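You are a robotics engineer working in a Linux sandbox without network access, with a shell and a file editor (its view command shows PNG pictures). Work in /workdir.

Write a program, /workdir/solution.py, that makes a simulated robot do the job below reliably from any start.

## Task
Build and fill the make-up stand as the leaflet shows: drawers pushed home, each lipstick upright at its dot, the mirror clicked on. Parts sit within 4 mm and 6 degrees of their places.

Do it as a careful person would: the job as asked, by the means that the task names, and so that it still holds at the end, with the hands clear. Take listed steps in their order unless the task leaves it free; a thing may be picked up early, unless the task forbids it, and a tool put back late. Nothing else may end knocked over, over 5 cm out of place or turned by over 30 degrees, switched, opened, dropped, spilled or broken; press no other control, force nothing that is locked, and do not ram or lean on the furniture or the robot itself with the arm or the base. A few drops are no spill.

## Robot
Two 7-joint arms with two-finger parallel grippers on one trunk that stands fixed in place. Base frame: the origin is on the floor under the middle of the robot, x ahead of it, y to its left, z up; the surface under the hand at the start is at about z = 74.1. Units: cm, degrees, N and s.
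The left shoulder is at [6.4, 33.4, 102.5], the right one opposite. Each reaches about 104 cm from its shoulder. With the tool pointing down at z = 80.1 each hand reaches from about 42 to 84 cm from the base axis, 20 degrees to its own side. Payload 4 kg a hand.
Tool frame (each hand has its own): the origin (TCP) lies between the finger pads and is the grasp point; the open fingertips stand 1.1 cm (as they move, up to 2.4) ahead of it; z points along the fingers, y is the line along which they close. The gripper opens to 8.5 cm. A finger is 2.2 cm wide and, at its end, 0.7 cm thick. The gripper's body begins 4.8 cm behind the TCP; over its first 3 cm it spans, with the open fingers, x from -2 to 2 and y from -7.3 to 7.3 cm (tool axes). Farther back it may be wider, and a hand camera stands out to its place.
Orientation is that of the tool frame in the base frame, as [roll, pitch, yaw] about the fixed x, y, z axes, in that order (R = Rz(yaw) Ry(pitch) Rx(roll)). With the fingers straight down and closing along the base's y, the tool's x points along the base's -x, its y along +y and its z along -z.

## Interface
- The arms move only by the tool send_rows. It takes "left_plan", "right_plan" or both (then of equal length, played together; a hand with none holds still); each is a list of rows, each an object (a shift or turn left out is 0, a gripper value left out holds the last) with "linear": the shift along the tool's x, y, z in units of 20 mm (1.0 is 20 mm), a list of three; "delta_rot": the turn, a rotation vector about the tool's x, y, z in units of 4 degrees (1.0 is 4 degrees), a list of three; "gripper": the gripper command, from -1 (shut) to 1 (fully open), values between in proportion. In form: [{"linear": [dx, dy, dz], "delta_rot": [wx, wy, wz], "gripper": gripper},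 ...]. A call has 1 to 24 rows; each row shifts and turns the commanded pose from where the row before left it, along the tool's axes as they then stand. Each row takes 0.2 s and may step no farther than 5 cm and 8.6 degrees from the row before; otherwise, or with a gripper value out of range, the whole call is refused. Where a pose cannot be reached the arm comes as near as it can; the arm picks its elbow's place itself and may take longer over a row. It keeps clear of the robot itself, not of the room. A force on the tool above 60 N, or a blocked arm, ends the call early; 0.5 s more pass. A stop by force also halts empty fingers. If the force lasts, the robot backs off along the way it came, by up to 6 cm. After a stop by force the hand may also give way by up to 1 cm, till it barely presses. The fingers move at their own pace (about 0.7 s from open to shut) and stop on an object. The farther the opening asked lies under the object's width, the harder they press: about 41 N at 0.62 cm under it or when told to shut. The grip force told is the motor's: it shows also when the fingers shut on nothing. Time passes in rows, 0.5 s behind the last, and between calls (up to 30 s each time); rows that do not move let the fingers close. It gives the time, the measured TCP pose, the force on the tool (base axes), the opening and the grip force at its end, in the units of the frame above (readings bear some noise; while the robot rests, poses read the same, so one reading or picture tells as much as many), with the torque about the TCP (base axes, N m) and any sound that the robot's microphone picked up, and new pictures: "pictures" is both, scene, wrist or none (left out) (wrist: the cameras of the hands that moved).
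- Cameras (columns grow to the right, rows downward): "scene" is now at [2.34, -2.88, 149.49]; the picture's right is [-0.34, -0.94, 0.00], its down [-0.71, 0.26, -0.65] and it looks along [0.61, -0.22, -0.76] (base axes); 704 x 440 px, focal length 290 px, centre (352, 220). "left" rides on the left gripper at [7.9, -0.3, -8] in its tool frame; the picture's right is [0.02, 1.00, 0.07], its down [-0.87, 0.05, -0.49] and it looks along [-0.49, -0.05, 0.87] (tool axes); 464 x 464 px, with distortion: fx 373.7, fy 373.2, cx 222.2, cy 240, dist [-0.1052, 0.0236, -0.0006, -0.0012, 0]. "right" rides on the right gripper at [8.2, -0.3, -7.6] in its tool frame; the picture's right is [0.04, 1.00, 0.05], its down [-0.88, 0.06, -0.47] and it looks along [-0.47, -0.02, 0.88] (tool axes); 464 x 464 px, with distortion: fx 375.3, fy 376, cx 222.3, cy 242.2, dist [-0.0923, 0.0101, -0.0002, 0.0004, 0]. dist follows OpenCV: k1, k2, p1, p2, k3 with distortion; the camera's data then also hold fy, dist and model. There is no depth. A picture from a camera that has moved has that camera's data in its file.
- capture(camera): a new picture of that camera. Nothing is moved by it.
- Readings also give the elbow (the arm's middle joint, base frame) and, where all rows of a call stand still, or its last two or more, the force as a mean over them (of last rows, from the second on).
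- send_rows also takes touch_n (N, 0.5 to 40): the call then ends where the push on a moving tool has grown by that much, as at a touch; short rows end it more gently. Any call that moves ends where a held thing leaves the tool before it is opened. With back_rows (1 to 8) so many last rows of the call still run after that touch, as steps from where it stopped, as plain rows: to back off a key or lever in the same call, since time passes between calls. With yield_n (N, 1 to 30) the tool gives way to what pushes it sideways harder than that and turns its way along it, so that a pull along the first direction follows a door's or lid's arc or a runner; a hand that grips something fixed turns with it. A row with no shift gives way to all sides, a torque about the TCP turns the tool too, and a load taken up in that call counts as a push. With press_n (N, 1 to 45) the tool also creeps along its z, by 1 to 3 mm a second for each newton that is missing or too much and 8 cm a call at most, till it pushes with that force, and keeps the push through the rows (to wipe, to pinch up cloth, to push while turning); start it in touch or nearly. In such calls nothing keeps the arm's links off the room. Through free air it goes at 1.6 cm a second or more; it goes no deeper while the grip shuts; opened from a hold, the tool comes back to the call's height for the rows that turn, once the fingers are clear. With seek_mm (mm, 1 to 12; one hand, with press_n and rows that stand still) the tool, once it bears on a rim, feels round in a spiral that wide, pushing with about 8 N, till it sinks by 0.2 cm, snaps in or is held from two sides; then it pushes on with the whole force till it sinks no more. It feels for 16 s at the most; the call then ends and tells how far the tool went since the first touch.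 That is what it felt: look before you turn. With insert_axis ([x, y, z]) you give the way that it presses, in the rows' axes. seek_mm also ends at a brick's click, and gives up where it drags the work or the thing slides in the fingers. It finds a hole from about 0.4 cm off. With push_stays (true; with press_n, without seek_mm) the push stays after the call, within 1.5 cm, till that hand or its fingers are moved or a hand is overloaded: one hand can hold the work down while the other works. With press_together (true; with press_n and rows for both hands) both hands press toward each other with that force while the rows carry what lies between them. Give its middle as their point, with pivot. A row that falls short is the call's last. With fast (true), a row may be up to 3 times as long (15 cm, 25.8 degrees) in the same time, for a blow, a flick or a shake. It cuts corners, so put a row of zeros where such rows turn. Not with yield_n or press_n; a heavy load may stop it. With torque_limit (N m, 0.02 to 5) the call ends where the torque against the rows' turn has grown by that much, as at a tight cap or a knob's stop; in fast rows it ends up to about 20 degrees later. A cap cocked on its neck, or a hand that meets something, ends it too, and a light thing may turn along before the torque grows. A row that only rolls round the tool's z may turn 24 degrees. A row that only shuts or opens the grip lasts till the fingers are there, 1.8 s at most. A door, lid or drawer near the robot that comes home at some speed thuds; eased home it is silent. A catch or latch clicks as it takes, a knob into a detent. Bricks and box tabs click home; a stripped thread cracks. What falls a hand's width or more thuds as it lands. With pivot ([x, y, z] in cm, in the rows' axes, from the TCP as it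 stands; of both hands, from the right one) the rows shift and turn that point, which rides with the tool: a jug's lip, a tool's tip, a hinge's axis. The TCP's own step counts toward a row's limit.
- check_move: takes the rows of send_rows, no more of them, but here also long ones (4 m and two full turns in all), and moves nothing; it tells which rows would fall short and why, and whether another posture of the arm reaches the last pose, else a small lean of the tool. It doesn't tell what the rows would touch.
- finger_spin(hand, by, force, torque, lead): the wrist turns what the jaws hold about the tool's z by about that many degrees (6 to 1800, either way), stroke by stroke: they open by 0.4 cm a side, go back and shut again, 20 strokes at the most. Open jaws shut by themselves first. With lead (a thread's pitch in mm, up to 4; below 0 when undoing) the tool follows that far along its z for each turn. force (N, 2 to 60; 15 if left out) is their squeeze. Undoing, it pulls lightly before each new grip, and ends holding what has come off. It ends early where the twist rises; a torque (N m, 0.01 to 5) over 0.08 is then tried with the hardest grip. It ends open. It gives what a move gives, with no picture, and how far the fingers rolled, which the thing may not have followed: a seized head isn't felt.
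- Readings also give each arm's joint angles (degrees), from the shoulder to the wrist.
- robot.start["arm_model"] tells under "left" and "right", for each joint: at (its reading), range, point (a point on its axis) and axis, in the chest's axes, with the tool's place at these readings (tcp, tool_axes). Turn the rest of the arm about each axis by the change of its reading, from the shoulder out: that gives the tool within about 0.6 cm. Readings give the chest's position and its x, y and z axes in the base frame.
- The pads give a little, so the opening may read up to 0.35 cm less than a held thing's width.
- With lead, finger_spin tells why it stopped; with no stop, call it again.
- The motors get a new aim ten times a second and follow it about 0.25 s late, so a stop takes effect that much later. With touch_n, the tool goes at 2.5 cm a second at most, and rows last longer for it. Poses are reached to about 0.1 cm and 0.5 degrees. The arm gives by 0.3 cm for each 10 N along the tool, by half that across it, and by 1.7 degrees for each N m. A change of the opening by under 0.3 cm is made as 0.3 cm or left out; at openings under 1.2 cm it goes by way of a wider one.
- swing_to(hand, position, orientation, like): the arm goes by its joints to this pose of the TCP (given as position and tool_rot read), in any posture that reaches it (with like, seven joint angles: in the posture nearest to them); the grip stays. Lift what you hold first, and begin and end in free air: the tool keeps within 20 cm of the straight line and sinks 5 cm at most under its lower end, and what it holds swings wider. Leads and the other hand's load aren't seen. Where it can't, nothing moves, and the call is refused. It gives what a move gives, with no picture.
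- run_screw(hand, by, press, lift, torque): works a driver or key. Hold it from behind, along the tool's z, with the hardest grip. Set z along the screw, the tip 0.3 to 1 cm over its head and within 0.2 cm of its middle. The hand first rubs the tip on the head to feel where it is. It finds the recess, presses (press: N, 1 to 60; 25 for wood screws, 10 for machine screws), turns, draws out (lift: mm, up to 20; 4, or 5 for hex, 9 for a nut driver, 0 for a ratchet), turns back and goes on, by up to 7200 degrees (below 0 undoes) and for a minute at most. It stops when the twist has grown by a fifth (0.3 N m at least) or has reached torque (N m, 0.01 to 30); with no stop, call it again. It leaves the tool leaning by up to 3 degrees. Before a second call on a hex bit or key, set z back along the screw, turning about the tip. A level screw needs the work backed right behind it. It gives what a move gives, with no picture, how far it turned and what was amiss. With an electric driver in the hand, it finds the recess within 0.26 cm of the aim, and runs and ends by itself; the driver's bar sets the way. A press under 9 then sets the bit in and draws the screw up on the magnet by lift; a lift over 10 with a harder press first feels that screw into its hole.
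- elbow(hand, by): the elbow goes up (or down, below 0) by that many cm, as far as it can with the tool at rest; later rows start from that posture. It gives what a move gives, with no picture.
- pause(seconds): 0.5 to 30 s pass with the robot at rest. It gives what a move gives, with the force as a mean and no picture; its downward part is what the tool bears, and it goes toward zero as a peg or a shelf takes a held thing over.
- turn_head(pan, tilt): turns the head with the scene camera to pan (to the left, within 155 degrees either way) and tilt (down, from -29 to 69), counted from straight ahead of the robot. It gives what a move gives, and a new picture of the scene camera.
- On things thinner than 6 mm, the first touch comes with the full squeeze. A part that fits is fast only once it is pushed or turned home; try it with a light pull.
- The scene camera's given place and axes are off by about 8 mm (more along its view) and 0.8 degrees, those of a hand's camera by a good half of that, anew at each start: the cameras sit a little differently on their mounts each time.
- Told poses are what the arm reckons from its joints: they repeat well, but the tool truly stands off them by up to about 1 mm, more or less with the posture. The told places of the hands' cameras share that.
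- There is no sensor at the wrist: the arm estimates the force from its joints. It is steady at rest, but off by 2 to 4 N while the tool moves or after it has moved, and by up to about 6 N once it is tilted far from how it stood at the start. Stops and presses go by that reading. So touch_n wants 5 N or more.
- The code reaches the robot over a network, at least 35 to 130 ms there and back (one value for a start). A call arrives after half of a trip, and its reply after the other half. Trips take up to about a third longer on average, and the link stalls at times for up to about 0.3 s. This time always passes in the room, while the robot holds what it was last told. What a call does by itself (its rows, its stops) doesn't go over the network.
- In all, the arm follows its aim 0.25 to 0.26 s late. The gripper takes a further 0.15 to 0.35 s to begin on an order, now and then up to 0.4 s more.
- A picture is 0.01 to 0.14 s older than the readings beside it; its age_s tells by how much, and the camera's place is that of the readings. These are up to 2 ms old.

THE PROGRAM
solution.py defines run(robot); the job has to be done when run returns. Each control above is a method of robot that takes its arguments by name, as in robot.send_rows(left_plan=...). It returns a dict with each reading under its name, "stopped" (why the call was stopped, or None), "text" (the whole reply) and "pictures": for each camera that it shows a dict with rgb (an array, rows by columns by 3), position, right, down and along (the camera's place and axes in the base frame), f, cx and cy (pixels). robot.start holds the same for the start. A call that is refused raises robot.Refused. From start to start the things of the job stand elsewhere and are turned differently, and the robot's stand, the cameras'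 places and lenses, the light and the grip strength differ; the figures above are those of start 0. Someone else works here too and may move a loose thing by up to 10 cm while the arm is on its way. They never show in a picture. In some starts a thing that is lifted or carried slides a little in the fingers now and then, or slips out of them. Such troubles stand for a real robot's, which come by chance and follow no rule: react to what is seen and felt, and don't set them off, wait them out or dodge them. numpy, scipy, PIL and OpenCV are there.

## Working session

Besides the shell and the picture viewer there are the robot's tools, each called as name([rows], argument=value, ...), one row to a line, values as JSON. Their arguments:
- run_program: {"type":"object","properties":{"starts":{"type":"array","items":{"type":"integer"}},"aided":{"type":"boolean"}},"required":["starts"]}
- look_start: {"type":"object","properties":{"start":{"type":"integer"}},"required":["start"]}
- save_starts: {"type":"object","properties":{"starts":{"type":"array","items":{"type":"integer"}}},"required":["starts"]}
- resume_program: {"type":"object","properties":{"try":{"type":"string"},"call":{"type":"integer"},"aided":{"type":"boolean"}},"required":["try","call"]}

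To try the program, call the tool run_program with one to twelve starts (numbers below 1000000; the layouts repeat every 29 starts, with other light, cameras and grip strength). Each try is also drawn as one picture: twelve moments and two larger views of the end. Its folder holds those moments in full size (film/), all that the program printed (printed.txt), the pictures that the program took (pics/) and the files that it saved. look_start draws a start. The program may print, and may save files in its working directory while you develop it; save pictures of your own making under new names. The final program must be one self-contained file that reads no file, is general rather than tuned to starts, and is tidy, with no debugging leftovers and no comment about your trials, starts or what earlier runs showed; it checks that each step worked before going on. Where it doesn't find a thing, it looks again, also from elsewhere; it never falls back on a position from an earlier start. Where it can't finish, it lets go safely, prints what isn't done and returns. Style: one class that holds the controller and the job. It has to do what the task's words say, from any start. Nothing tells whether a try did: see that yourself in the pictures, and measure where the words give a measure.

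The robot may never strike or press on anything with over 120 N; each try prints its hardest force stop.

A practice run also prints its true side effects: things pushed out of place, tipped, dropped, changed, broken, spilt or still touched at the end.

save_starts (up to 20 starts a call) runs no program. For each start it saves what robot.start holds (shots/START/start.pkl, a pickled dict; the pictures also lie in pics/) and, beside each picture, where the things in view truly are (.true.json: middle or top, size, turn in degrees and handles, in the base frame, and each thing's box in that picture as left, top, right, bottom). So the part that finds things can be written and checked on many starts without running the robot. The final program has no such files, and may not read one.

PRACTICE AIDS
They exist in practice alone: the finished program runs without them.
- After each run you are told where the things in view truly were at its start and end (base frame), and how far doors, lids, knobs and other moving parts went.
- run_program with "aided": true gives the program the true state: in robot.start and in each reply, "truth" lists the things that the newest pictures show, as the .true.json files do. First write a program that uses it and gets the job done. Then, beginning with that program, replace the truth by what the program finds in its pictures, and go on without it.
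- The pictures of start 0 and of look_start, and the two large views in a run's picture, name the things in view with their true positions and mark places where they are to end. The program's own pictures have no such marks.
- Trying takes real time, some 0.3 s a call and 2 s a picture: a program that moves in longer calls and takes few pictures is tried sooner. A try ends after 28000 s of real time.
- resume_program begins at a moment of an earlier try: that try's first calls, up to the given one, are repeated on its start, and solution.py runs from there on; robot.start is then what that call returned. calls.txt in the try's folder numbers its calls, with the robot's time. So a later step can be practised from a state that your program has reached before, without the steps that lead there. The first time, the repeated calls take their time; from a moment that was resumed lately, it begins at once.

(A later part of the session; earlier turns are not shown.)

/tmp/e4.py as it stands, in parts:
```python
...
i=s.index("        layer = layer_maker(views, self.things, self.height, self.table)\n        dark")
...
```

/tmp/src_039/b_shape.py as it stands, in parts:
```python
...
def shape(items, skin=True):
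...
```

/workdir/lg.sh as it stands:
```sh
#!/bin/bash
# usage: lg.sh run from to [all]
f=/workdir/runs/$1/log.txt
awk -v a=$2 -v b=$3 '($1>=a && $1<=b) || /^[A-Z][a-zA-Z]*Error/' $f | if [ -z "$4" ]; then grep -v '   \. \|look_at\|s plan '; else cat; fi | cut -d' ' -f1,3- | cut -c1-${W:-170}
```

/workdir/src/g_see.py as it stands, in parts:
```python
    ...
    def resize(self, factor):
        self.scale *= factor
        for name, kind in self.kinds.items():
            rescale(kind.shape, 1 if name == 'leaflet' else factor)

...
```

```bash
cd /workdir && W=230 ./lg.sh 040_start36 234 262 all; W=200 ./lg.sh 040_start36 434 520; ls runs/040_start36/ | grep fit_02[3-6]
```

```text
234 measure back panel 0.81 [0.08 -0.19 0.14 -1.77 0.07 0.05] base 0.72 [-0.03 -0.04 0.05 0.04 -0.02 -0.04] [0 -0.02 -0.01 -0.02 -0.04 -0.03]
234 PLACED back panel [-0.01 0.09 -0.05 1.82 -0.02 0.24]
234 POINT 5
234 plan deck right [0 5.2 2.7] -5 3.53 4.70 right [0 5.2 2.7] -5 2.69 4.70 meet None cost 6.23
234 CHOSEN deck right [0 5.2 2.7] -5 3.53 4.70 right [0 5.2 2.7] -5 2.69 4.70 meet None cost 6.23
235    . r 2 [44.98 -17.66 95.7] err [-0.02 -0.03 0.05] 0.18 F [-2.1 2 -1.8] open 4.73  
237    . r 11 [53.53 -18 93.24] err [-0.03 0.04 0.02] 0.37 F [-2.1 2.2 -1.6] open 4.73  
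238    . r 11 [65.84 -17.42 93.26] err [-0.01 0.02 0.08] 0.20 F [0.4 2.6 -0.9] open 4.73  
239    . r 9 [72.79 -15.61 85.19] err [0.01 0.03 0.05] 0.37 F [-0.3 1 -0.3] open 4.73  
240 measure deck 0.71 [0 -0.01 0.01 -0.09 -0.03 -0.01]
241    . r 5 [72.94 -15.54 82.43] err [0.03 0 0.04] 0.47 F [0 1.8 0.1] open 4.73  
242    . r 4 [73.27 -15.38 78.22] err [0.01 -0.04 0.01] 0.47 F [0.7 0.5 -0.4] open 4.73 {'touch_n': 9} 
243    . r 2 [73.25 -15.35 78.25] err [-0.01 -0.01 0.04] 0.35 F [0 1 0.3] open 2.31  
244    . r 7 [73.23 -15.39 81.29] err [-0.03 -0.05 0.08] 0.31 F [-0.4 0.9 -5.5] open 2.31 {'touch_n': 40} 
245 measure deck 0.45 [0.02 -0.03 -0.47 0.62 -0.12 -0.01]
247    . l 10 [53.25 26.03 107.86] err [0.04 -0.04 -0.17] 0.17 F [-1 0.3 0.1] open 2.99  
248    . l 9 [44 58.18 107.87] err [0 0.01 -0.13] 0.14 F [0.2 -1.8 -2.4] open 2.99  
250    . r 7 [66.53 -4.98 90.79] err [-0.06 -0.04 0.05] 0.27 F [1.1 0.1 -4.5] open 2.31  
251    . r 6 [50.57 8.01 90.63] err [-0.15 -0.01 0.01] 0.43 F [0.6 1 -3.9] open 2.31  
252 look_at left 26.16
254    . l 10 [47.45 38.83 106.3] err [0.02 0.01 -0.1] 0.17 F [0.3 0.8 -1] open 2.99  
255    . l 9 [48.24 29.09 101.54] err [0.06 -0.02 -0.21] 0.31 F [0.5 -0.3 -1.4] open 2.99  
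256    . l 2 [48.12 29.08 101.55] err [-0.06 -0.03 -0.2] 0.32 F [-0.1 0 -1.3] open 8.51  
257 measure deck 0.33 [0.01 0.55 -1.06 15.49 -0.61 0.01] base 0.62 [-0.04 0.09 0 -0.02 0.01 0.02] [-0.01 -0.01 0 -0.04 -0.05 0.03]
258 look_at left 20.34
259 measure deck 0.34 [-0.05 0.64 -1.12 15.92 -0.61 -0.06] base 0.61 [0.02 0.04 -0.01 -0.02 0.02 -0.04] [-0.03 -0.02 -0.01 -0.01 -0.07 0.01]
260 look_at left 20.34
261 measure deck 0.43 [-0.02 1.35 -2.47 20.97 -0.29 0.01] base 0.76 [-0.1 -0.08 0.01 -0.05 0.04 0.11] [-0.04 0.01 0.07 -0.01 0.04 0.09]
262 look_at left 20.34
434 measure shadow brush 0.84 [-0.03 0.02 0.01 -0.05 0.11 0] [0.01 0.01 0 -0.01 0.02 0]
434 still shadow brush 0.91 32.26 [0 0.02 -0.01 -0.06 -0.05 0]
434 still mirror 0.62 244.71 [0 0.02 0.03 -0.06 0.24 0.1]
434 still post 0.76 90.85 [0.01 0 0.01 -0.18 -0.09 -0.03]
446 measure deck 0.40 [-0.01 0.55 -1.55 7.83 -0.04 0.11] [-0.07 0.02 -0.04 -0.03 -0.12 -0.03]
453 POINT 5
453 CHOSEN deck right [0 5.2 3.1] -10 1.43 4.70 right [0 5.2 3.1] -10 2.57 4.70 meet None cost 4.00
457 measure deck 0.72 [0 0 0.01 -0.04 -0.02 0]
462 measure deck 0.65 [0.02 0.1 -0.22 2.43 -0.12 0.05]
473 measure deck 0.41 [0.02 0.31 -1.38 2.81 -0.16 0.01] base 0.69 [-0.14 -0.08 0.02 0 0.02 0.06] [0.04 -0.04 -0.01 0.09 0.06 0.01]
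475 measure deck 0.72 [0 0.85 -1.39 16.69 0 -0.02] base 0.71 [0.05 0.07 0.02 0.01 0.01 -0.05] [0.02 -0.01 -0.03 0 0.01 -0.02]
480 short deck 0.10
482 measure deck 0.73 [0.02 -0.07 -0.01 -0.58 -0.25 0.09] base 0.72 [0.01 -0.03 0.02 -0.05 -0.03 -0.03] [0.03 -0.04 -0.04 -0.03 -0.02 0]
486 measure deck 0.76 [-0.19 -0.07 0.05 0.28 0.02 0.05] base 0.72 [-0.04 0 0.03 -0.05 -0.01 0.09] [0.06 -0.04 -0.04 -0.03 0.05 -0.07]
486 PLACED deck [-0.01 0.05 0.09 0.32 -0.16 -0.04]
486 POINT 6
494 measure deck 0.78 [0.06 -0.01 -0.08 -0.14 -0.01 -0.01] [-0.04 -0.01 0.01 0.03 -0.04 0.01]
494 DOTS ['ruby', 'rose', 'cora', 'plum', 'coco', 'onyx'] [2.32 1.31 1.37 1.31 2.32 1.18] [8.41 3.92 4.02 5.2 3.92 8.27]
494 POINT 6
494 CHOSEN drawer left [-2.4 -5.8 4] 0 5.01 2.80 left [-2.4 -5.8 4] 0 7.94 2.80 meet None cost 12.95
499 measure drawer 0.89 [0 0 0.01 -0.03 -0.04 -0.01]
504 measure drawer 0.81 [0 -0.03 -0.11 -0.56 0.23 -0.13]
513 measure drawer 0.73 [-0.05 0.01 0.13 0.08 -0.33 0.21] deck 0.79 [0.05 -0.02 0.01 0.05 -0.02 0.04] [0.03 -0.03 0.01 -0.04 0.09 0.04]
fit_0230_back.jpg
fit_0234_back.jpg
fit_0240_deck.jpg
fit_0245_deck.jpg
fit_0257_deck.jpg
fit_0259_deck.jpg
fit_0261_deck.jpg
fit_0263_deck.jpg
```

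```bash
cd /workdir && python - <<'E'
import cv2,numpy as np
r='runs/040_start36/'
ims=[cv2.imread(r+f) for f in ['fit_0245_deck.jpg','fit_0257_deck.jpg','fit_0261_deck.jpg','fit_0475_deck.jpg']]
print([i.shape for i in ims])
w=max(i.shape[1] for i in ims)
ims=[np.pad(i,((0,0),(0,w-i.shape[1]),(0,0))) for i in ims]
a=np.vstack(ims); s=1500/max(a.shape[:2]); cv2.imwrite('v/a.jpg',cv2.resize(a,None,fx=s,fy=s,interpolation=cv2.INTER_AREA))
E
grep -h 'measure deck\|CHOSEN deck' runs/040*/log.txt runs/039*/log.txt | grep -A6 CHOSEN | cut -c1-130 | head -130
```

```text
[(928, 928, 3), (928, 1856, 3), (928, 1856, 3), (928, 1856, 3)]
234 508s CHOSEN deck right [0 5.2 2.7] -5 3.53 4.70 right [0 5.2 2.7] -5 2.69 4.70 meet None cost 6.23
240 518s measure deck 0.71 [0 -0.01 0.01 -0.09 -0.03 -0.01]
245 525s measure deck 0.45 [0.02 -0.03 -0.47 0.62 -0.12 -0.01]
257 547s measure deck 0.33 [0.01 0.55 -1.06 15.49 -0.61 0.01] base 0.62 [-0.04 0.09 0 -0.02 0.01 0.02] [-0.01 -0.01 0 -0.04 -0.05 
259 549s measure deck 0.34 [-0.05 0.64 -1.12 15.92 -0.61 -0.06] base 0.61 [0.02 0.04 -0.01 -0.02 0.02 -0.04] [-0.03 -0.02 -0.01 -0
261 552s measure deck 0.43 [-0.02 1.35 -2.47 20.97 -0.29 0.01] base 0.76 [-0.1 -0.08 0.01 -0.05 0.04 0.11] [-0.04 0.01 0.07 -0.01 
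263 555s measure deck 0.25 [0.01 0.26 -2.83 -9.16 -0.39 -0.06] base 0.65 [0.23 0.02 -0.06 0.02 0.05 -0.21] [0 -0.1 -0.01 0.17 -0.0
--
453 916s CHOSEN deck right [0 5.2 3.1] -10 1.43 4.70 right [0 5.2 3.1] -10 2.57 4.70 meet None cost 4.00
457 920s measure deck 0.72 [0 0 0.01 -0.04 -0.02 0]
462 927s measure deck 0.65 [0.02 0.1 -0.22 2.43 -0.12 0.05]
473 944s measure deck 0.41 [0.02 0.31 -1.38 2.81 -0.16 0.01] base 0.69 [-0.14 -0.08 0.02 0 0.02 0.06] [0.04 -0.04 -0.01 0.09 0.06 
475 946s measure deck 0.72 [0 0.85 -1.39 16.69 0 -0.02] base 0.71 [0.05 0.07 0.02 0.01 0.01 -0.05] [0.02 -0.01 -0.03 0 0.01 -0.02]
482 959s measure deck 0.73 [0.02 -0.07 -0.01 -0.58 -0.25 0.09] base 0.72 [0.01 -0.03 0.02 -0.05 -0.03 -0.03] [0.03 -0.04 -0.04 -0.
486 967s measure deck 0.76 [-0.19 -0.07 0.05 0.28 0.02 0.05] base 0.72 [-0.04 0 0.03 -0.05 -0.01 0.09] [0.06 -0.04 -0.04 -0.03 0.0
--
189 487s CHOSEN deck right [0 5.2 3.1] -10 2.46 4.60 right [0 5.2 3.1] -10 2.33 4.60 meet None cost 4.79
194 495s measure deck 0.73 [0 0 0.01 -0.04 0.01 0]
199 503s measure deck 0.59 [-0.01 0.01 -0.04 0 0.11 0.02]
212 528s measure deck 0.66 [0 0 -0.01 0.18 -0.09 0.01] base 0.71 [0.03 0.02 -0.01 0 0.11 -0.09] [0.01 -0.02 -0.07 0.01 0.01 0.05]
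217 537s measure deck 0.64 [0 0 0.01 -0.04 0.06 0.03] base 0.63 [-0.06 -0.02 0.01 0 -0.01 0.07] [0.02 -0.01 -0.04 0.02 -0.04 0.05]
252 609s measure deck 0.65 [0 0.01 0 -0.02 0.1 0.03]
260 622s measure deck 0.65 [0 0 -0.02 0.26 -0.03 0] base 0.69 [-0.03 0.01 0 -0.02 0.12 -0.04] [-0.01 -0.03 -0.06 0.06 0 0.06]
--
292 802s CHOSEN deck right [0 5.2 3.1] -15 2.36 4.60 right [0 5.2 3.1] -15 3.21 4.60 meet None cost 5.58
297 809s measure deck 0.72 [0 0 0 0.01 0.01 0]
302 818s measure deck 0.57 [-0.02 0.04 0.04 -0.28 -0.06 -0.13]
314 836s measure deck 0.69 [0.01 0.16 -0.36 3.79 0.17 0.11] base 0.68 [0.05 0.07 -0.04 0.02 0.03 0.06] [-0.02 -0.01 0.01 0.01 -0.0
321 883s measure deck 0.70 [-0.01 0.05 -0.27 1.44 0.39 0] base 0.71 [-0.03 -0.3 -0.01 0.01 -0.01 0.32] [0.01 -0.04 -0.01 0.01 -0.0
324 888s measure deck 0.70 [0 0 0 0.02 0 0] base 0.65 [-0.03 0.02 -0.02 0 0.03 0.32] [0.01 -0.02 -0.02 -0.01 -0.04 -0.04]
331 933s measure deck 0.71 [-0.04 0.01 0.03 -0.05 0.43 -0.28] base 0.52 [0.24 0.14 -0.01 0 -0.02 3.07] [0.08 -0.02 0.01 0.04 -0.12
--
471 1148s CHOSEN deck right [0 5.2 3.1] -20 1.95 4.60 right [0 5.2 3.1] -20 3.39 4.60 meet None cost 5.33
475 1153s measure deck 0.72 [0 0 0 0.02 0.01 0]
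480 1161s measure deck 0.58 [0.02 0 -0.01 -0.11 -0.16 0.27]
491 1178s measure deck 0.69 [0 0 0 0.06 0.06 -0.03] base 0.66 [0.09 0.02 0.01 0.04 -0.03 0.06] [-0.02 -0.04 0.01 -0.01 -0.06 -0.01
499 1191s measure deck 0.70 [0 0 0 0 -0.02 -0.04] base 0.54 [0 -0.05 -0.01 -0.03 -0.04 0.02] [0.04 -0.04 0 0 -0.07 -0.06]
503 1197s measure deck 0.76 [-0.06 -0.05 0.02 -0.05 0.02 -0.01] base 0.58 [0.01 -0.04 0 -0.05 -0.03 -0.03] [0.07 -0.02 -0.02 -0.01
511 1205s measure deck 0.78 [0 0 0.02 -0.11 -0.07 0.02] [0.02 -0.02 0.04 -0.05 -0.03 -0.03]
--
400 769s CHOSEN deck right [2.8 -0.3 2.7] 20 6.43 6.50 right [2.8 -0.3 2.7] 20 7.74 6.50 meet None cost 14.17
405 776s measure deck 0.80 [0 0 0 -0.03 -0.01 0]
410 785s measure deck 0.74 [0.02 0.01 -0.06 -0.05 0.06 -0.07]
423 810s measure deck 0.81 [0 -0.01 0 -0.1 0.06 -0.01] base 0.74 [-0.09 -0.05 0.09 0.03 -0.1 -0.08] [0.02 0.02 -0.02 -0.06 0.07 0.
430 823s measure deck 0.82 [0 0 0 0.02 -0.1 0] base 0.79 [-0.01 -0.03 0.03 0.02 -0.06 0.13] [0.03 0.03 0 -0.03 0.08 0.04]
434 828s measure deck 0.83 [-0.02 -0.03 0.13 -0.22 0.11 0.11] base 0.78 [0 0.01 0.04 0.02 -0.05 -0.01] [0.03 0.04 -0.01 -0.08 0.07
443 838s measure deck 0.83 [0.01 0.01 0.01 -0.08 0.08 -0.03] [0.02 0.03 -0.04 0.05 -0.1 0]
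--
196 442s CHOSEN deck right [0 5.2 3.1] 55 14.86 4.70 right [0 5.2 3.1] 55 9.47 4.70 meet None cost 24.33
204 453s measure deck 0.71 [0 0 0 -0.04 -0.01 0]
210 464s measure deck 0.64 [0.05 0.02 0.03 1.72 -0.25 -0.1]
220 485s measure deck 0.64 [-0.03 0.48 -0.96 8.3 0.29 0.04] base 0.47 [0.05 -0.02 0 -0.02 -0.01 -0.09] [-0.04 0.03 -0.14 0.08 -0.0
228 499s measure deck 0.65 [-0.01 0.01 -0.02 0.13 0 -0.09] base 0.56 [0.02 0.04 0 0 0.01 -0.02] [-0.04 0.03 -0.12 0.03 -0.02 -0.03
232 506s measure deck 0.69 [-0.2 0.01 -0.08 -0.08 0.23 0.08] base 0.50 [-0.08 -0.01 -0.01 -0.01 0.01 -0.01] [-0.08 0.02 -0.13 0.06
239 513s measure deck 0.78 [0.09 0.04 -0.08 0.04 -0.07 -0.08] [-0.05 0.01 -0.05 0.03 -0.17 -0.07]
--
207 491s CHOSEN deck right [0 5.2 3.1] -40 6.16 4.70 left [-7 -0.3 2.7] -30 17.37 6.50 meet [48.1 -14.74 89.53 41.6 33.1 -95.6] co
214 505s measure deck 0.67 [0 0 0 0.04 0 0]
219 513s measure deck 0.60 [0.01 -0.03 -0.03 -0.22 -0.16 0.02]
232 547s measure deck 0.75 [0.01 -0.01 -0.01 -0.03 0.05 -0.03] [-0.06 -0.03 -0.02 0.02 -0.15 0.02]
238 557s measure deck 0.78 [-0.01 0 0.02 -0.05 -0.18 -0.05]
244 568s measure deck 0.74 [-0.01 -0.02 -0.01 -0.03 0.27 -0.15]
257 597s measure deck 0.74 [-0.04 0 -0.11 -0.04 0.95 0.06] base 0.68 [0.02 0 -0.03 0.01 0.06 -0.01] [0.05 -0.01 -0.05 -0.06 -0.03 
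--
303 647s CHOSEN deck right [0 5.2 2.7] 0 1.44 4.70 right [0 5.2 2.7] 0 1.53 4.70 meet None cost 2.97
311 658s measure deck 0.69 [0 0 0 -0.06 -0.02 -0.01]
316 666s measure deck 0.58 [0.01 -0.04 -0.03 -0.18 0.09 -0.01]
324 681s measure deck 0.64 [0 0.1 -0.29 2.82 -0.03 0.05] base 0.67 [-0.02 0.03 -0.02 -0.03 -0.06 -0.04] [0.02 -0.02 -0.02 0 -0.05 
331 693s measure deck 0.63 [0 0 0 0.06 -0.1 -0.04] base 0.56 [0.11 0.05 0.02 -0.03 0.03 0.07] [0.02 -0.04 -0.05 0 0 -0.03]
335 698s measure deck 0.71 [0.01 -0.03 0.13 -0.04 0.04 0.09] base 0.56 [0.01 -0.06 0.01 -0.04 0.03 0.02] [0.04 0.01 -0.03 -0.01 -0
344 707s measure deck 0.78 [-0.01 -0.02 0.02 0.02 0.05 -0.05] [-0.02 0.02 -0.01 -0.04 -0.03 0.05]
--
237 513s CHOSEN deck right [2.8 -0.3 2.7] 30 10.15 6.50 right [2.8 -0.3 2.7] 30 7.97 6.50 meet None cost 18.12
244 525s measure deck 0.76 [0 0 0 -0.02 -0.02 0]
249 534s measure deck 0.66 [0.04 0.01 -0.03 0.1 -0.24 -0.04]
262 561s measure deck 0.78 [0.01 -0.01 0 -0.14 -0.02 -0.03] base 0.65 [-0.03 -0.04 0.02 0.01 -0.05 0.06] [-0.04 -0.03 -0.01 -0.02 
269 575s measure deck 0.77 [0 0 0 -0.06 -0.11 0.02] base 0.64 [-0.02 -0.04 0.04 0.02 0 -0.06] [0.01 -0.03 -0.01 -0.07 0.08 0.04]
273 580s measure deck 0.80 [-0.01 -0.04 0.06 -0.13 -0.05 0.01] base 0.66 [0 -0.04 0.02 0.02 -0.01 -0.03] [0.01 -0.03 -0.02 -0.02 0
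280 587s measure deck 0.79 [0.03 0.03 0 0.03 0.05 0] [-0.01 0.05 0.01 -0.02 0.02 0.03]
--
234 438s CHOSEN deck right [0 5.2 3.1] 30 5.75 4.70 right [0 5.2 3.1] 30 3.29 4.70 meet None cost 9.04
240 446s measure deck 0.75 [0 0 0 0.01 0 0]
256 473s measure deck 0.75 [0 0.01 0.03 -0.49 0.02 0.1] base 0.70 [-0.1 0.06 0.01 -0.01 -0.13 0.18] [0 0.09 0 0.03 -0.03 -0.13]
261 481s measure deck 0.75 [0 0 0.01 -0.08 -0.05 -0.06] base 0.73 [0.05 0.04 0.03 -0.01 0 -0.03] [0.02 0.05 -0.02 -0.06 -0.06 -0.0
265 486s measure deck 0.79 [0.03 -0.02 -0.01 0.12 0.2 0.14] base 0.70 [-0.02 -0.01 -0.02 -0.02 -0.02 -0.06] [-0.03 0.02 -0.04 -0.0
274 493s measure deck 0.82 [0.04 -0.01 0.02 -0.05 0.06 -0.01] [-0.01 0.01 0.01 -0.02 0.01 0.1]
427 716s measure deck 0.82 [0 0.02 0.04 -0.16 -0.08 0.08] [-0.02 -0.04 0.02 -0.03 0.04 -0.07] [-0.02 -0.02 0.03 0.01 -0.1 -0.09] [
--
302 580s CHOSEN deck right [0 5.2 3.1] 15 2.46 4.70 right [0 5.2 3.1] 15 2.80 4.70 meet None cost 5.27
309 589s measure deck 0.74 [0 0 0 -0.04 0.01 0]
324 612s measure deck 0.64 [-0.01 0.21 -0.24 2.58 -0.19 -0.16] base 0.53 [-0.23 -0.13 0.02 0.03 -0.01 -0.34] [-0.02 0.09 0.08 -0.0
331 631s measure deck 0.65 [-0.01 -0.01 0.02 -0.13 0.29 0.06] base 0.64 [0.34 -0.63 0.01 0.02 0.01 0.16] [-0.01 0.08 0.09 -0.07 0.
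336 637s measure deck 0.64 [0 -0.01 0.01 -0.09 0.04 -0.02] base 0.54 [-0.37 0.92 0 0.01 -0.02 -0.05] [-0.03 0.11 0.06 -0.07 0.02 0
345 678s measure deck 0.64 [0 0 0.01 -0.15 -0.18 -0.05] base 0.54 [-0.29 -0.56 0 0.02 0.01 1.17] [-0.03 0.09 0.08 -0.03 0.04 0.04]
352 719s measure deck 0.65 [0.01 -0.01 0.03 -0.23 -0.25 0.01] base 0.59 [0.19 -0.27 0.01 0 0.01 1.4] [-0.01 0.06 0.09 -0.05 0.04 0
--
271 478s CHOSEN deck right [0 5.2 3.1] 55 16.62 4.70 right [0 5.2 3.1] 55 10.50 4.70 meet None cost 27.11
281 492s measure deck 0.71 [-0.01 -0.02 0.04 -0.1 0.11 0.05]
349 605s measure deck 0.65 [0 0.22 -0.29 2.61 0.6 0.49] [0.05 0.01 -0.01 -0.13 0.01 0.02]
356 616s CHOSEN deck right [0 5.2 3.1] 45 10.48 4.70 right [0 5.2 3.1] 45 6.14 4.70 meet None cost 16.62
362 624s measure deck 0.69 [0 -0.02 0.01 0.02 0.09 0.28]
380 661s measure deck 0.68 [-0.03 0.03 -0.01 0.27 -0.15 -0.21] base 0.57 [0.11 0.2 0.04 0.04 0 0.08] [0.07 0.07 0.04 -0.04 -0.04 0
387 671s measure deck 0.68 [0 0 0 0.17 0.06 0.12] base 0.56 [-0.08 0.06 0.01 -0.02 -0.03 0.24] [0.04 0.06 0 -0.03 -0.01 0.09]
391 677s measure deck 0.71 [-0.01 -0.07 -0.03 -0.21 0 -0.06] base 0.58 [0.06 0.04 0.01 0 -0.02 -0.66] [0.04 0.1 0.02 -0.05 -0.07 0
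399 684s measure deck 0.77 [0.02 -0.07 -0.01 0 0.04 -0.02] [0.03 0.01 0.07 -0.06 -0.06 0.01]
539 899s measure deck 0.80 [0.02 0 -0.03 0.05 0.06 -0.02] [-0.03 0.02 0 -0.01 -0.06 0.08] [0.06 -0.01 0.01 0.01 0.08 -0.02] [0.05 
--
312 583s CHOSEN deck right [-7 -0.3 2.7] -30 11.87 6.50 left [0 5.2 3.1] -5 2.87 4.70 meet [51.02 3.65 91.55 -18.9 1.6 94.4] cost 
319 595s measure deck 0.75 [0 0 0 -0.01 0.01 0]
335 630s measure deck 0.77 [0.01 -0.01 -0.01 0.16 0.1 -0.09] [0.01 0.06 0.02 0 -0.01 -0.02]
341 647s measure deck 0.68 [0.02 0.03 -0.07 0.02 -0.06 -0.05]
359 682s measure deck 0.71 [-0.02 -0.02 -0.05 0.09 0.1 -0.11] base 0.63 [-0.09 0 -0.06 -0.19 -0.04 -0.14] [0.01 0 0.04 0.17 0.07 0
366 693s measure deck 0.69 [0 -0.02 -0.01 0.01 0.02 0.04] base 0.61 [0.04 -0.01 0.04 0.05 -0.04 0.05] [0.05 -0.01 0.04 0.15 0.06 0
370 699s measure deck 0.76 [0.03 0.05 0.04 0.13 -0.04 -0.02] base 0.66 [0.05 0.03 0.08 0.06 -0.05 0] [-0.01 -0.01 0.02 0.17 0.06 0
--
202 414s CHOSEN deck right [0 5.2 3.1] -40 6.18 4.70 left [-7 -0.3 2.7] -30 17.66 6.50 meet [45.54 1.33 90.28 -0.3 33.4 -143.6] co
210 426s measure deck 0.70 [0 -0.01 0 -0.01 0.01 -0.01]
269 530s measure deck 0.70 [-0.02 0.02 -0.01 5.05 -0.04 0.1] [0.01 0.08 -0.01 -0.04 -0.11 0.01]
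274 537s measure deck 0.79 [-0.04 0.19 -0.02 0.2 -0.12 0.09]
291 582s measure deck 0.76 [-0.22 0.05 -0.99 0.39 8.16 0.3] base 0.63 [-0.04 0.04 0.01 -0.01 -0.01 -0.16] [0.03 -0.04 0 -0.05 0.02
298 635s measure deck 0.78 [-0.06 0.02 0.1 -0.03 0.22 0.24] base 0.51 [-0.2 -0.07 0.02 0.01 0 -2.81] [0.05 -0.02 0.01 -0.03 -0.02 
302 642s measure deck 0.81 [-0.2 -0.02 0 -0.15 0.31 -0.01] base 0.51 [-0.19 0 0 0.02 -0.06 -0.16] [0.05 0 0.04 -0.01 0.01 0.04]
--
598 920s CHOSEN deck right [2.8 -0.3 2.7] 30 7.80 6.50 right [2.8 -0.3 2.7] 30 9.93 6.50 meet None cost 17.73
606 930s measure deck 0.75 [0 0 0 0 -0.01 0]
650 979s measure deck 0.18 [0.52 0.21 0.05 1.08 0.16 -1.21] [0.01 -0.02 0 0.03 0.01 -0.01]
666 1007s CHOSEN deck right [7 -0.3 2.7] 20 9.81 6.50 right [7 -0.3 2.7] 20 8.92 6.50 meet None cost 18.73
674 1020s measure deck 0.73 [0 0 -0.01 0.01 -0.04 0]
686 1045s measure deck 0.78 [0.04 -0.01 -0.01 -0.02 0.06 0.03] base 0.69 [0.01 -0.12 -0.02 0.05 -0.02 -0.01] [-0.09 -0.04 -0.05 0.
692 1056s measure deck 0.78 [0 0 0 0.01 -0.05 0.01] base 0.72 [0 0.01 0.01 0.03 0.02 0.1] [-0.07 -0.05 -0.06 0.04 -0.07 -0.03]
```

View /workdir/v/a.jpg

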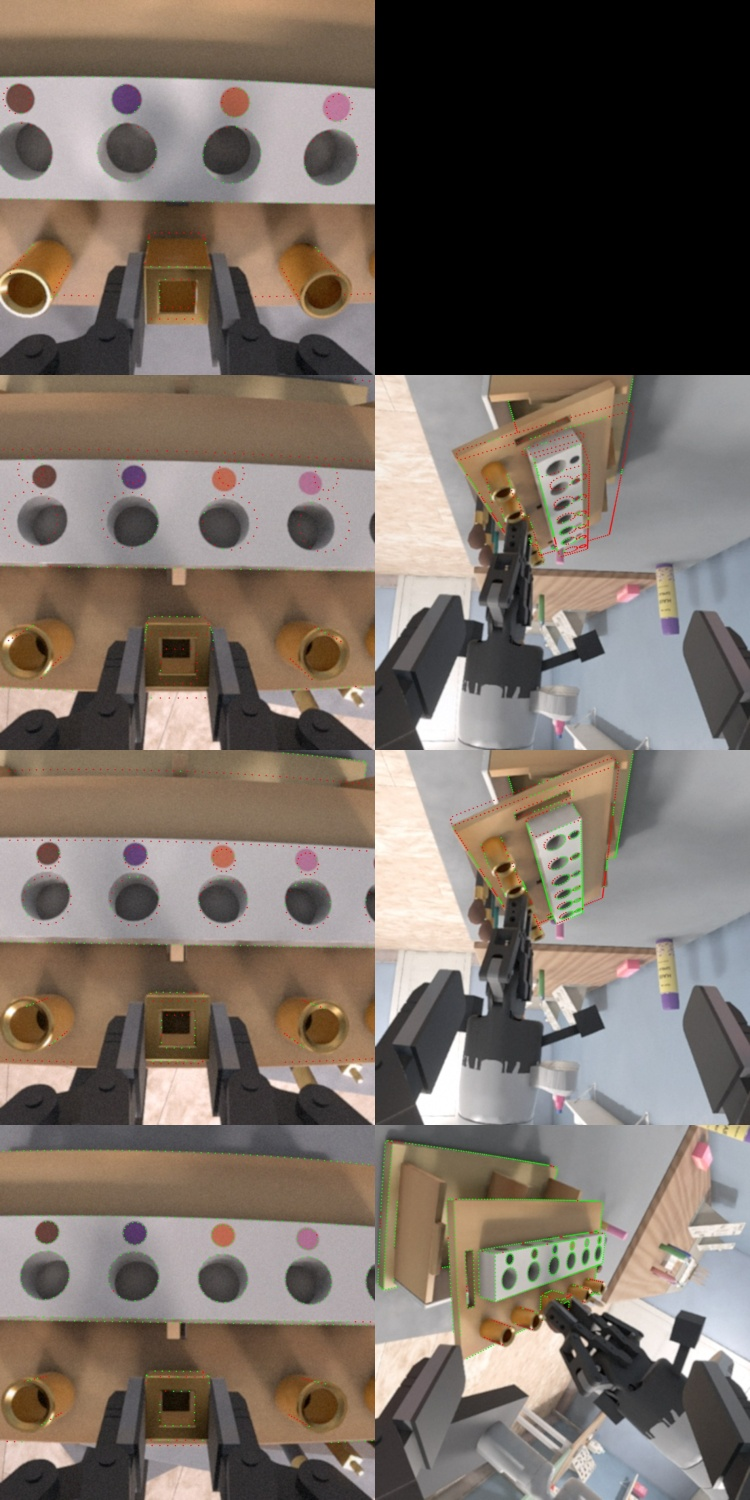

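```bash
cd /workdir && cat src/k_room.py src/m_job.py
```

```text
    # ------------------------------------------------------------ making room

    def floor_plan(self):
        """Points that cover, seen from above, the holders and each loose thing."""
        clouds = [(None, self.holders)] + [(item, apply(item.pose, item.shape.skin)) for item in self.loose()]
        return [(item, np.unique(np.round(points[:, :2] / .8) * .8, axis=0)) for item, points in clouds if len(points)]

    def in_the_way(self, floor_plan, frames, area, margin):
        """The things that come within the margin of an area of the stand, with the stand at any of the frames."""
        return [item for item, points in floor_plan if frames and plan_gaps(frames, points, area * self.scale).min() < margin]

    def reach_rating(self):
        """Returns a function that rates a pose of the stand by how hard the remaining work is to do there."""
        jobs = []  # for each, its choices: the tool's pose on the base at the end and on the way in, and each hand's cost to fetch
        for place in self.open_places():
            kind, parts, end, way_in = self.kinds[place.name], self.loose(place.name), place.on_base, shift(z=4)
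            built = np.vstack([self.base.shape.skin] + [apply(other.on_base, self.kinds[other.name].shape.skin)
                                                        for other in excluding(self.places, [place]) if other.step <= place.step])
            if place.name == 'drawer':
                tools = [end @ push.frame for push in self.pushes if gap_to(hand_shape(0.), end @ push.frame, built, 1) > .4]
                jobs.append([(tool, shift(y=-6) @ tool, [0, 0]) for tool in tools])
                end, way_in = end @ shift(y=-RELEASES[-1]), shift(y=RELEASES[-1] - DRAWN_OUT)
            typical = {(tuple(grip.closing), round(grip.lean / 20), grip.flip): grip
                       for grip in sorted(kind.grips, key=lambda grip: -grip.cost - abs(grip.lean) / 100) if grip.cost < 8}
            jobs.append([])
            for grip in typical.values():
                take = [min([hold.cost for hold in self.holds(parts[0], hand, [parts[len(jobs) % len(parts)].pose], grip)],
                            default=100) for hand in SIDES]
                jobs[-1] += [(tool, way_in @ tool, take) for tool in end @ kind.turns[::max(kind.symmetry // 8, 1)] @ grip.frame
                             if gap_to(hand_shape(round(grip.width + .5, 1)), tool, built, 1) > .15]
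        ends, entries, takes = map(np.array, zip(*sum(jobs, [])))
        firsts = np.cumsum([0] + [len(job) for job in jobs[:-1]])

        def rating(frame):
            puts = np.array([self.hold_costs(hand, frame @ np.vstack([ends, entries])).reshape(2, -1).max(0) for hand in SIDES]).T
            puts += puts ** 2 / 8
            direct = np.minimum.reduceat(takes + puts, firsts)
            passed = np.minimum.reduceat(takes, firsts) + np.minimum.reduceat(puts, firsts)[:, ::-1] + 2 * HANDOVER
            return np.minimum(np.minimum(direct, passed).min(1), 300).sum() / 2

        log('jobs', [len(job) for job in jobs])  #D
        return rating

    def plan_stand(self):
        """The way along which to slide the base to where both hands reach it well and the drawers have room in front."""
        start, floor_plan, rating = levelled(self.base.pose, self.height), self.floor_plan(), self.reach_rating()
        corners = np.array([(x, y, 0) for x in FOOTPRINT[0] for y in FOOTPRINT[1]]) * self.scale * .95
        staying = [(item, points) for item, points in floor_plan if not item or item.name not in (*PANELS, 'deck')]
        tall = np.vstack([points for item, points in staying if item and item.shape.high[2] > 7.5])
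        options = []
        for x, y, angle in itertools.product(range(-30, 13, 3), range(-21, 22, 3), range(-165, 166, 15)):
            count, end = int(np.ceil(np.hypot(x, y) / 2 + abs(angle) / 8)), shift(x, y) @ start @ turn(Z, angle)
            if count and not self.margins[cells_of(apply(end, corners))].all():
                continue
            in_front = self.in_the_way(staying, [end], FORECOURT, 1.3)
            if not all(map(self.movable, in_front)):
                continue
            way = [shift(x * t, y * t) @ start @ turn(Z, angle * t) for t in np.linspace(0, 1, count + 1)]
            blockers = self.in_the_way(floor_plan, way[1:], FOOTPRINT, 1.3)
            handles = (way @ self.stand[-1].place.seat)[1:, :2, 3]
            if all(map(self.movable, blockers)) and (norm(handles[:, None] - tall, axis=2) > 7.5).all():
                crowding = max(7 - plan_gaps([end], tall, FORECOURT * self.scale).min(), 0) ** 2
                clearing = 12 * len(set(map(id, in_front + blockers))) + 15 * sum(item.name == 'drawer' for item in blockers)
                options.append((clearing + 20 * (count > 0) + .7 * count + crowding, way))
        best = np.inf, [start]
        for effort, way in sorted(options, key=lambda option: option[0])[:1200]:
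            if effort + 30 < best[0]:
                best = min(best, (effort + rating(way[-1]), way), key=lambda option: option[0])
        log('stand', len(options), 'stay', rating(start), 'best', best[0], rating(best[1][-1]), start, best[1][-1])  #D
        return best[1]

    def movable(self, item):
        return bool(item) and item.name.endswith(('lipstick', 'drawer')) and not item.stays

    def free_spots(self, item, fall):
        """Poses of a thing, so tipped, on the free table, out of the stand's way and off its forecourt, and their costs."""
        others, stance = KDTree(np.vstack([points for other, points in self.floor_plan() if other is not item])), resting(item.shape, fall)
        outline, way = np.unique(np.round(apply(stance, item.shape.skin) * [1, 1, 0]), axis=0), self.way or [self.base.pose]
        here, options = levelled(self.where(item), self.height), []
        angles = (0,) if self.kinds[item.name].symmetry == ROUND and fall[2, 2] > .9 else range(-180, 180, 45)
        for x, y in itertools.product(range(40, 96, 2), range(-60, 61, 2)):
            for angle in angles if others.query((x, y))[0] > 2.5 else ():
                spot = pose((x, y, self.height), here[:3, :3]) @ turn(Z, angle)
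                points = apply(spot, outline)[:, :2]
                inland = self.margins[cells_of(points)].min()
                gap = inland > 1.5 and min(others.query(points)[0].min(), plan_gaps(way, points, FOOTPRINT * self.scale).min(),
                                           plan_gaps(way[-1:], points, FORECOURT * self.scale).min() + 3 * bool(item.hand))
                if gap > 1.8:
                    stretch = min(norm((spot[:3, 3] - shoulder(hand))[:2]) for hand in SIDES if item.hand != OTHER[hand])
                    options.append((spot @ stance, 30 / min(gap, 6) + .15 * apart(here, spot)[0] + .02 * abs(angle)
                                    + .6 * max(10 - inland, 0) + .5 * max(abs(stretch - 52) - 12, 0)))
        if not options:
            raise RuntimeError(f'there is no room for the {item.name}')
        return zip(*sorted(options, key=lambda option: option[1])[:240:1 + min(len(options) // 60, 3)])

    def rests(self, item):
        """The turns with which a thing can rest on the table: standing, and else lying."""
        return [pose()] + [fall for fall in self.kinds[item.name].falls if abs(fall[2, 2]) < .1]

    def plan_aside(self, item):
        """A plan to put a thing on a free spot; if there is none, the thing stays for good."""
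        item.stays = True
        for fall in self.rests(item)[:1 if item.pose[2, 2] > .9 else None]:
            spots, costs = self.free_spots(item, fall)
            plan = self.plan_carry(item, spots, lambda hold: costs[hold.place])
            if plan:
                log('ASIDE', item.name, plan.put.pose)  #D
                item.place, item.stays = None, False
                return plan
        raise RuntimeError(f'no hand can put the {item.name} aside')

    def set_down(self, item, put):
        hand = item.hand
        self.travel(hand, shift(z=3) @ put.pose @ inverse(item.pose))
        self.check_held(item)
        self.measure(self.both_views(hand, item), [item], [self.in_hand_spread(item)])
        if self.lower(item, shift(z=-.6) @ put.pose, .9, 6) < .3 and not self.state['stopped']:
            raise RuntimeError(f'there is no table under the {item.name}')
        self.let_go(hand, put.opening)
        item.pose, item.sunk = put.pose, 0.

    def plan_drag(self):
        """The hold on an upright by which the base can be slid farthest along its way, or None."""
        points, best = self.obstacles(self.stand), None
        frames = np.array(self.way) @ inverse(self.base.pose)
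        for upright, hand, grip in itertools.product(self.stand[1:], SIDES, self.kinds['upright'].grips):
            for hold in self.holds(upright, hand, [upright.pose], grip) if grip.point[2] == DEEP_GRIP and abs(grip.lean) < 45 else ():
                tools = frames @ hold.pose @ grip.frame
                costs, rolls = self.hold_costs(hand, tools), np.unwrap(posture(hand, tools)[:, 6], period=360)
                free = [self.clearance(hand_shape(3.), [tool], points, 1) > .5 for tool in tools]
                hold.count = np.argmin(np.r_[(costs < 14) & (abs(rolls) < 180) & free, False])
                hold.cost += 10 * (len(frames) - hold.count) + costs[:hold.count].max(initial=0)
                if hold.count > 1 and (not best or hold.cost < best.cost):
                    best, hold.opening, hold.part = hold, 3., upright
        return best

    def drag(self, hold):
        """Slides the base by an upright that sits in it, as far along its way as one grip goes.
        If the upright comes out of its slot, it stays in the hand to be put in again."""
        log('DRAG', hold.hand, hold.grip.lean, hold.count, len(self.way))  #D
        part, hand, way = hold.part, hold.hand, self.way
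        self.approach(part, hold)
        self.grasp(part, hold)
        self.take_out(part)
        self.plan, self.way = Record(part=part, take=hold, put=hold, failures=0), None
        tools, start = list(np.array(way[:hold.count]) @ inverse(self.base.pose) @ self.aims[hand]), self.tool(hand)
        if self.arm_gap(hand, tools) < 5:
            self.park(OTHER[hand])
        self.play({hand: [nudged(first, difference(first, second) * t) for first, second in zip(tools, tools[1:])
                          for t in (.25, .5, .75, 1)]}, touch_n=20)
        self.shift_stand(levelled(self.tool(hand) @ inverse(start) @ self.base.pose, self.height) @ inverse(self.base.pose))
        self.measure_at_stand(self.both_views(hand, self.base), [part], [self.in_hand_spread(part)], 3)
        if self.seated(part):
            self.let_go(hand, hold.opening)
            self.put_in(part)
        else:
            self.move(hand, shift(z=3) @ self.aims[hand], step=.8)
        if apart(self.base.pose, way[hold.count - 1])[0] < 1.5:
            self.way = way[hold.count - 1:]

    # ------------------------------------------------------------ the job

    def loose(self, name=None):
        return [item for item in excluding(self.things, self.stand) if name in (None, item.name) and not item.hand]

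    def lay_out_places(self):
        """The places of all parts, each with its step in the leaflet and its pose on the part that carries it."""
        def add(step, name, host, *seat):
            seat = pose(np.array(seat) * self.scale)
            self.places.append(Record(step=step, name=name, host=host, seat=seat, on_base=host.on_base @ seat, part=None))
            return self.places[-1]

        base = Record(part=self.base, on_base=pose())
        for x in SLOTS:
            add(2, 'upright', base, x, SLOT_Y, BASE_TOP - TAB)
        add(3, 'back panel', base, 0, GROOVE_Y, BASE_TOP - TAB)
        deck = add(4, 'deck', base, 0, SLOT_Y, BASE_TOP + STOREY)
        for x in BAYS:
            add(5, 'drawer', base, x, DRAWER_Y, BASE_TOP)
        for shade, x in zip(SHADES, HOLES):
            add(6, shade + ' lipstick', deck, x, HOLE_Y, HOLE_FLOOR)
        for name, xs in CUPS.items():
            for x in xs:
                add(7, name, deck, x, CUP_Y, DECK_TOP)
        add(9, 'mirror', add(8, 'post', deck, 0, CUP_Y, DECK_TOP), 0, 0, POST_TOP)

    def open_places(self):
        return [place for place in self.places if not place.part]

    def plan_delivery(self, places):
        """The cheapest plan to fill one of the places, or None."""
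        best = None
        for planner, place in itertools.product((self.plan_carry, self.plan_handover), places):
            for part in self.loose(place.name):
                ends, extra = [seat_of(place)], lambda hold: 0.
                if place.name == 'drawer':
                    ends, entry = [ends[0] @ shift(y=-out * self.scale) for out in RELEASES], ends[0] @ shift(0, -DRAWN_OUT * self.scale, .15)
                    points = self.obstacles(self.stand + [part])
                    if self.clearance(part.shape, [entry @ shift(0, y, z) for y, z in ((0, 0), (3, 0), (0, 4))], points, 1) < .6:
                        continue

                    def extra(hold):
                        cost = 2 * hold.place + self.strain(hold.hand, (entry @ hold.grip.frame)[None])[0]
                        return cost + self.fit_hand(part, entry, hold.grip, points)[0] if cost < np.inf else cost

                limit = best.cost if best else np.inf
                plan = planner(part, ends, extra, limit) if planner == self.plan_carry or limit > HANDOVER + 8 else None
                if plan:
                    best, part.place = plan, place
        return best

    def plan_step(self):
        """A plan to fill one of the places that come next in the leaflet, or else to make room for that."""
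        step = min(place.step for place in self.open_places())
        places = [place for place in self.open_places() if place.step == step]
        plan = self.plan_delivery(places)
        if plan:
            log_plan(plan, plan.part, 'CHOSEN')  #D
            return plan
        floor_plan = [(item, points) for item, points in self.floor_plan() if self.movable(item)]
        wanted = KDTree(np.vstack([points for item, points in self.floor_plan() if item and item.name == places[0].name]))
        blockers = self.in_the_way(floor_plan, [self.base.pose] * (places[0].name == 'drawer'), FORECOURT, 1.)
        blockers = blockers or [item for item, points in floor_plan if 0 < wanted.query(points)[0].min() < 4]
        blockers = blockers or [item for item in self.loose(places[0].name) if not item.stays]
        if not blockers:
            raise RuntimeError(f'no hand can bring the {places[0].name} to its place')
        return self.plan_aside(min(blockers, key=lambda item: item.shape.radius))

    def read_dots(self):
        """Gives each hole in the holder to the lipstick whose colour its dot has."""
        deck, places = self.landmark(), [place for place in self.places if place.name.endswith('lipstick')]
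        dots = np.array([(x, DOT_Y, HOLDER_TOP) for x in HOLES]) * self.scale
        middles, spreads = np.array([COLOURS[shade] for shade in SHADES]).transpose(1, 0, 2)
        views = self.look_round(apply(deck.pose, dots.mean(0)), 30, 2)
        self.measure_at_stand(views, [], [])
        misfit = np.zeros((len(dots), len(SHADES)))
        for view in views:
            points = apply(deck.pose, dots)
            found = sample(tones(view), project(view, camera_of(view), points))
            misfit += visible(view, points, self.things)[:, None] * norm((found[:, None] - middles) / spreads, axis=2)
        if not misfit.all():
            raise RuntimeError('the dots are not all in sight')
        for place, shade in zip(places, linear_sum_assignment(misfit)[1]):
            place.name = SHADES[shade] + ' lipstick'
        log('DOTS', [place.name[:4] for place in places], np.diag(misfit), (misfit + 99 * np.eye(6)).min(1))  #D
        self.dots_read = True

    def carry_out(self, plan):
        part, hand = plan.part, plan.put.hand
        self.fetch(plan)
        if not part.place:
            return self.set_down(part, plan.put)
        self.heard = ''
        (self.slide_in if part.name == 'drawer' else self.insert)(part, plan.put)
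        if part.name == 'mirror':
            self.click_on(part)
        self.let_go(hand, plan.put.opening)
        if part.name != 'drawer':
            self.look_over(part, hand)
            if not self.seated(part):
                raise RuntimeError(f'the {part.name} does not sit right')
        return self.put_in(part)

    def put_in(self, part):
        self.stand.append(part)
        part.place.part = part

    def open_drawers(self):
        return [part for part in self.stand if part.name == 'drawer' and not self.seated(part)]

    def advance(self):
        """Does the next piece of the work."""
        if not any(map(self.held, SIDES)):
            self.plan = None
            if self.open_drawers():
                return self.push_home(self.open_drawers()[0])
            if self.landmark() is not self.base and not self.dots_read:
                return self.read_dots()
            self.way = (self.way or self.plan_stand()) if self.stand[-1].name == 'upright' else None
            rest = (self.way or [])[1:]
            blockers = list(filter(self.movable, self.in_the_way(self.floor_plan(), rest, FOOTPRINT, 1.3)))
            hold = rest and not blockers and self.plan_drag()
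            if hold:
                return self.drag(hold)
            self.plan = self.plan_aside(blockers[0]) if blockers else self.plan_step()
            if not self.approach(self.plan.part, self.plan.take):
                return None
        elif self.plan.part.place and self.plan.part.name != 'drawer':
            part, put = self.plan.part, self.plan.put
            self.plan.put = self.best_hold(part, self.holds(part, put.hand, [seat_of(part.place)], put.grip), self.obstacles()) or put
        return self.carry_out(self.plan)

    # ------------------------------------------------------------ mishaps

    def still_there(self, item, views):
        """Whether a thing is about where it was, if need be by a closer look; brings its pose up to date."""
        before, upward = item.pose, abs(item.pose[2, :3])
        spread = self.spread(item, np.r_[.25 - .15 * upward, 1 + upward])
        result = fit(item, views, spread, self.things)
        log('still', item.name, result.support, result.amount, difference(before, item.pose))  #D
        if result.support > SURE + .1 and result.amount > 15:
            return True
        item.pose = before
        views = self.look_round(apply(before, item.shape.centre), 22 + item.shape.radius, 2)
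        if self.measure(views, [item], [spread])[0] > SURE:
            return True
        item.pose = before
        return support(sightings(views, [item], self.things))[1] < 15

    def take_out(self, item):
        """Notes that a thing has no place in the stand."""
        self.stand = excluding(self.stand, [item])
        for place in self.places:
            place.part = None if place.part is item else place.part

    def lose(self, item):
        item.pose, item.hand = self.where(item), None
        self.take_out(item)
        self.things = excluding(self.things, [item])
        self.lost.append(item)

    def inspect_stand(self, views):
        """Checks that the stand is where it was, and that each part on top or in front sits in its place."""
        landmark = self.landmark()
        before, parts = landmark.pose, list(itertools.takewhile(lambda part: part is not landmark, self.stand[::-1]))
        close = self.look_round(before[:3, 3] + 3 * Z, 36, 4)
        views += close
        after = landmark.pose if self.still_there(landmark, close) else None
        if after is None:
            known, self.things = self.things, excluding(self.things, self.stand)
            try:
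                after = self.find(landmark.name, views, before[:3, 3], [(shift(z=before[2, 3] - self.height), 0.)], .28).pose
            finally:
                self.things = known
        landmark.pose = before
        self.shift_stand(after @ inverse(before))
        self.measure_at_stand(close, [], [])
        covered = any(deck.pose[2, 3] > self.height + STOREY for deck in self.loose('deck'))
        for part in () if covered else parts:
            if not self.still_there(part, close):
                self.lose(part)
            elif not self.seated(part) and part.name not in ('drawer', 'mirror'):
                log('UNSEATED', part.name, self.misplacement(part))  #D
                self.take_out(part)

    def find_again(self, item, views):
        """Finds a thing that has gone from where it was, be it standing, leaning, lying or fallen into its seat."""
        kind, near = self.kinds[item.name], np.r_[apply(item.pose, item.shape.centre)[:2], self.height + 2]
        close = self.look_round(near, 32, 3)
        views += close
        if self.awaited(item) and apart(item.pose, seat_of(item.place))[0] < 13:
            outs = range(13 if item.name == 'drawer' else 1)
            self.best_guess(close, item, [seat_of(item.place) @ shift(y=-out) for out in outs], 2 * IN_STAND)
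            if self.measure(close, [item], [IN_STAND])[0] > SURE + .05:
                return self.things.append(item)
        stances = [(kind.stance, kind.sunk)] + [(resting(kind.shape, fall), 0.) for fall in kind.falls]
        stances += [(shift(z=BASE_TOP) @ stance, 0.) for stance, _ in stances if abs(stance[2, 2]) < .1]
        found = self.find(item.name, views, near, stances, height_doubt=.4, tilt_doubt=6)
        found.pose[2, 3] += max(self.height - apply(found.pose, kind.shape.corners)[..., 2].min(), 0)
        log('REFOUND', found.name, found.pose)  #D
        log_fit(self, 'refound', views[-3:], [found])  #D

    def awaited(self, item):
        """Whether the place that a thing was last meant for is ready and free."""
        return item.place and item.place.host.part and not item.place.part

    def take_stock(self):
        """Looks at the whole table again after a mishap, and finds what has fallen or has been moved."""
        for hand in SIDES:
            for item in self.held(hand) if self.opening(hand) < .06 else ():
                self.lose(item)
        self.park_both()
        views = self.sweep()
        self.inspect_stand(views)
        for item in self.loose():
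            if item.name != 'leaflet' and not self.still_there(item, views):
                self.lose(item)
        while self.lost:
            self.find_again(self.lost[0], views)
            self.lost.pop(0)
        for item in filter(self.awaited, self.loose()):
            in_bay = item.name == 'drawer' and (abs(self.misplacement(item)) < [1, 12.5, 1, 12, 5, 8]).all()
            if in_bay or self.seated(item) and (item.name != 'mirror' or self.clicked()):
                self.put_in(item)
        if self.way and len(self.way) > 1:
            self.way = None
        for item in self.held('left') + self.held('right'):
            if self.plan.failures > 2 or item.place and item.place.step > self.open_places()[0].step:
                self.lay_down(item)

    def lay_down(self, item):
        """Puts a held thing on a free spot of the table, standing or else lying."""
        for fall in self.rests(item):
            spots, costs = self.free_spots(item, fall)
            put = self.best_hold(item, self.holds(item, item.hand, spots, item.grip), self.obstacles(),
                                 extra=lambda hold: costs[hold.place])
            if put:
                return self.set_down(item, put)
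        raise RuntimeError(f'the {item.name} cannot be put down')

    def withdraw(self):
        """Lets go of what the hands hold, at worst where it first bears on something, and takes the arms out of the way."""
        for hand in SIDES:
            for item in self.held(hand):
                with contextlib.suppress(*self.troubles):
                    self.lay_down(item)
            with contextlib.suppress(*self.troubles):
                if self.held(hand):
                    self.move(hand, shift(z=self.height + 3 - self.aims[hand][2, 3]) @ self.aims[hand], step=.5, touch_n=7)
                    self.let_go(hand, self.opening(hand) + 2)
        with contextlib.suppress(*self.troubles):
            self.park_both()

    def work(self):
        """Goes on with the job from wherever it stands."""
        if not self.stand:
            self.survey()
            self.size_grips()
            self.stand = [self.base]
            self.lay_out_places()
        for _ in range(3 * len(self.places)):
            if self.open_places() or self.open_drawers():
                log_point(self, len(self.stand))  #D
                self.advance()
        log_point(self, 'end')  #D
        self.plan = None
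        self.inspect_stand([])
        log('FINAL', *[w for part in self.stand[1:] for w in (part.name[:4], round(norm(self.misplacement(part)[:3]), 2), round(norm(self.misplacement(part)[3:])))])  #D
        if self.open_places() or self.open_drawers():
            raise RuntimeError('a part is not in its place')

    def run(self):
        checked, mishaps = False, []  # for each mishap, how many parts were in place
        while not checked and mishaps.count(len(self.stand)) < ATTEMPTS and len(mishaps) < 5 * ATTEMPTS:
            try:
                if mishaps and self.stand:
                    self.take_stock()
                self.work()
                checked = True
            except self.troubles as trouble:
                print(f'Mishap: {trouble}.')
                log('MISHAP', trouble, '>'.join(f.name for f in traceback.extract_tb(trouble.__traceback__)[1:])); log_point(self, 'mishap')  #D
                mishaps.append(len(self.stand))
                if self.plan:
                    self.plan.take.grip.cost += 4
                    self.plan.failures += 1
        self.withdraw()
        undone = [item.name for item in self.open_drawers() + self.open_places()] if self.stand else ['the whole stand']
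        undone = undone[:1] + [f'{len(undone) - 1} more'] * (len(undone) > 1)  #D
        print('The stand is built and filled.' if checked else f'Not done: {", ".join(undone) or "the last check"}.')
```

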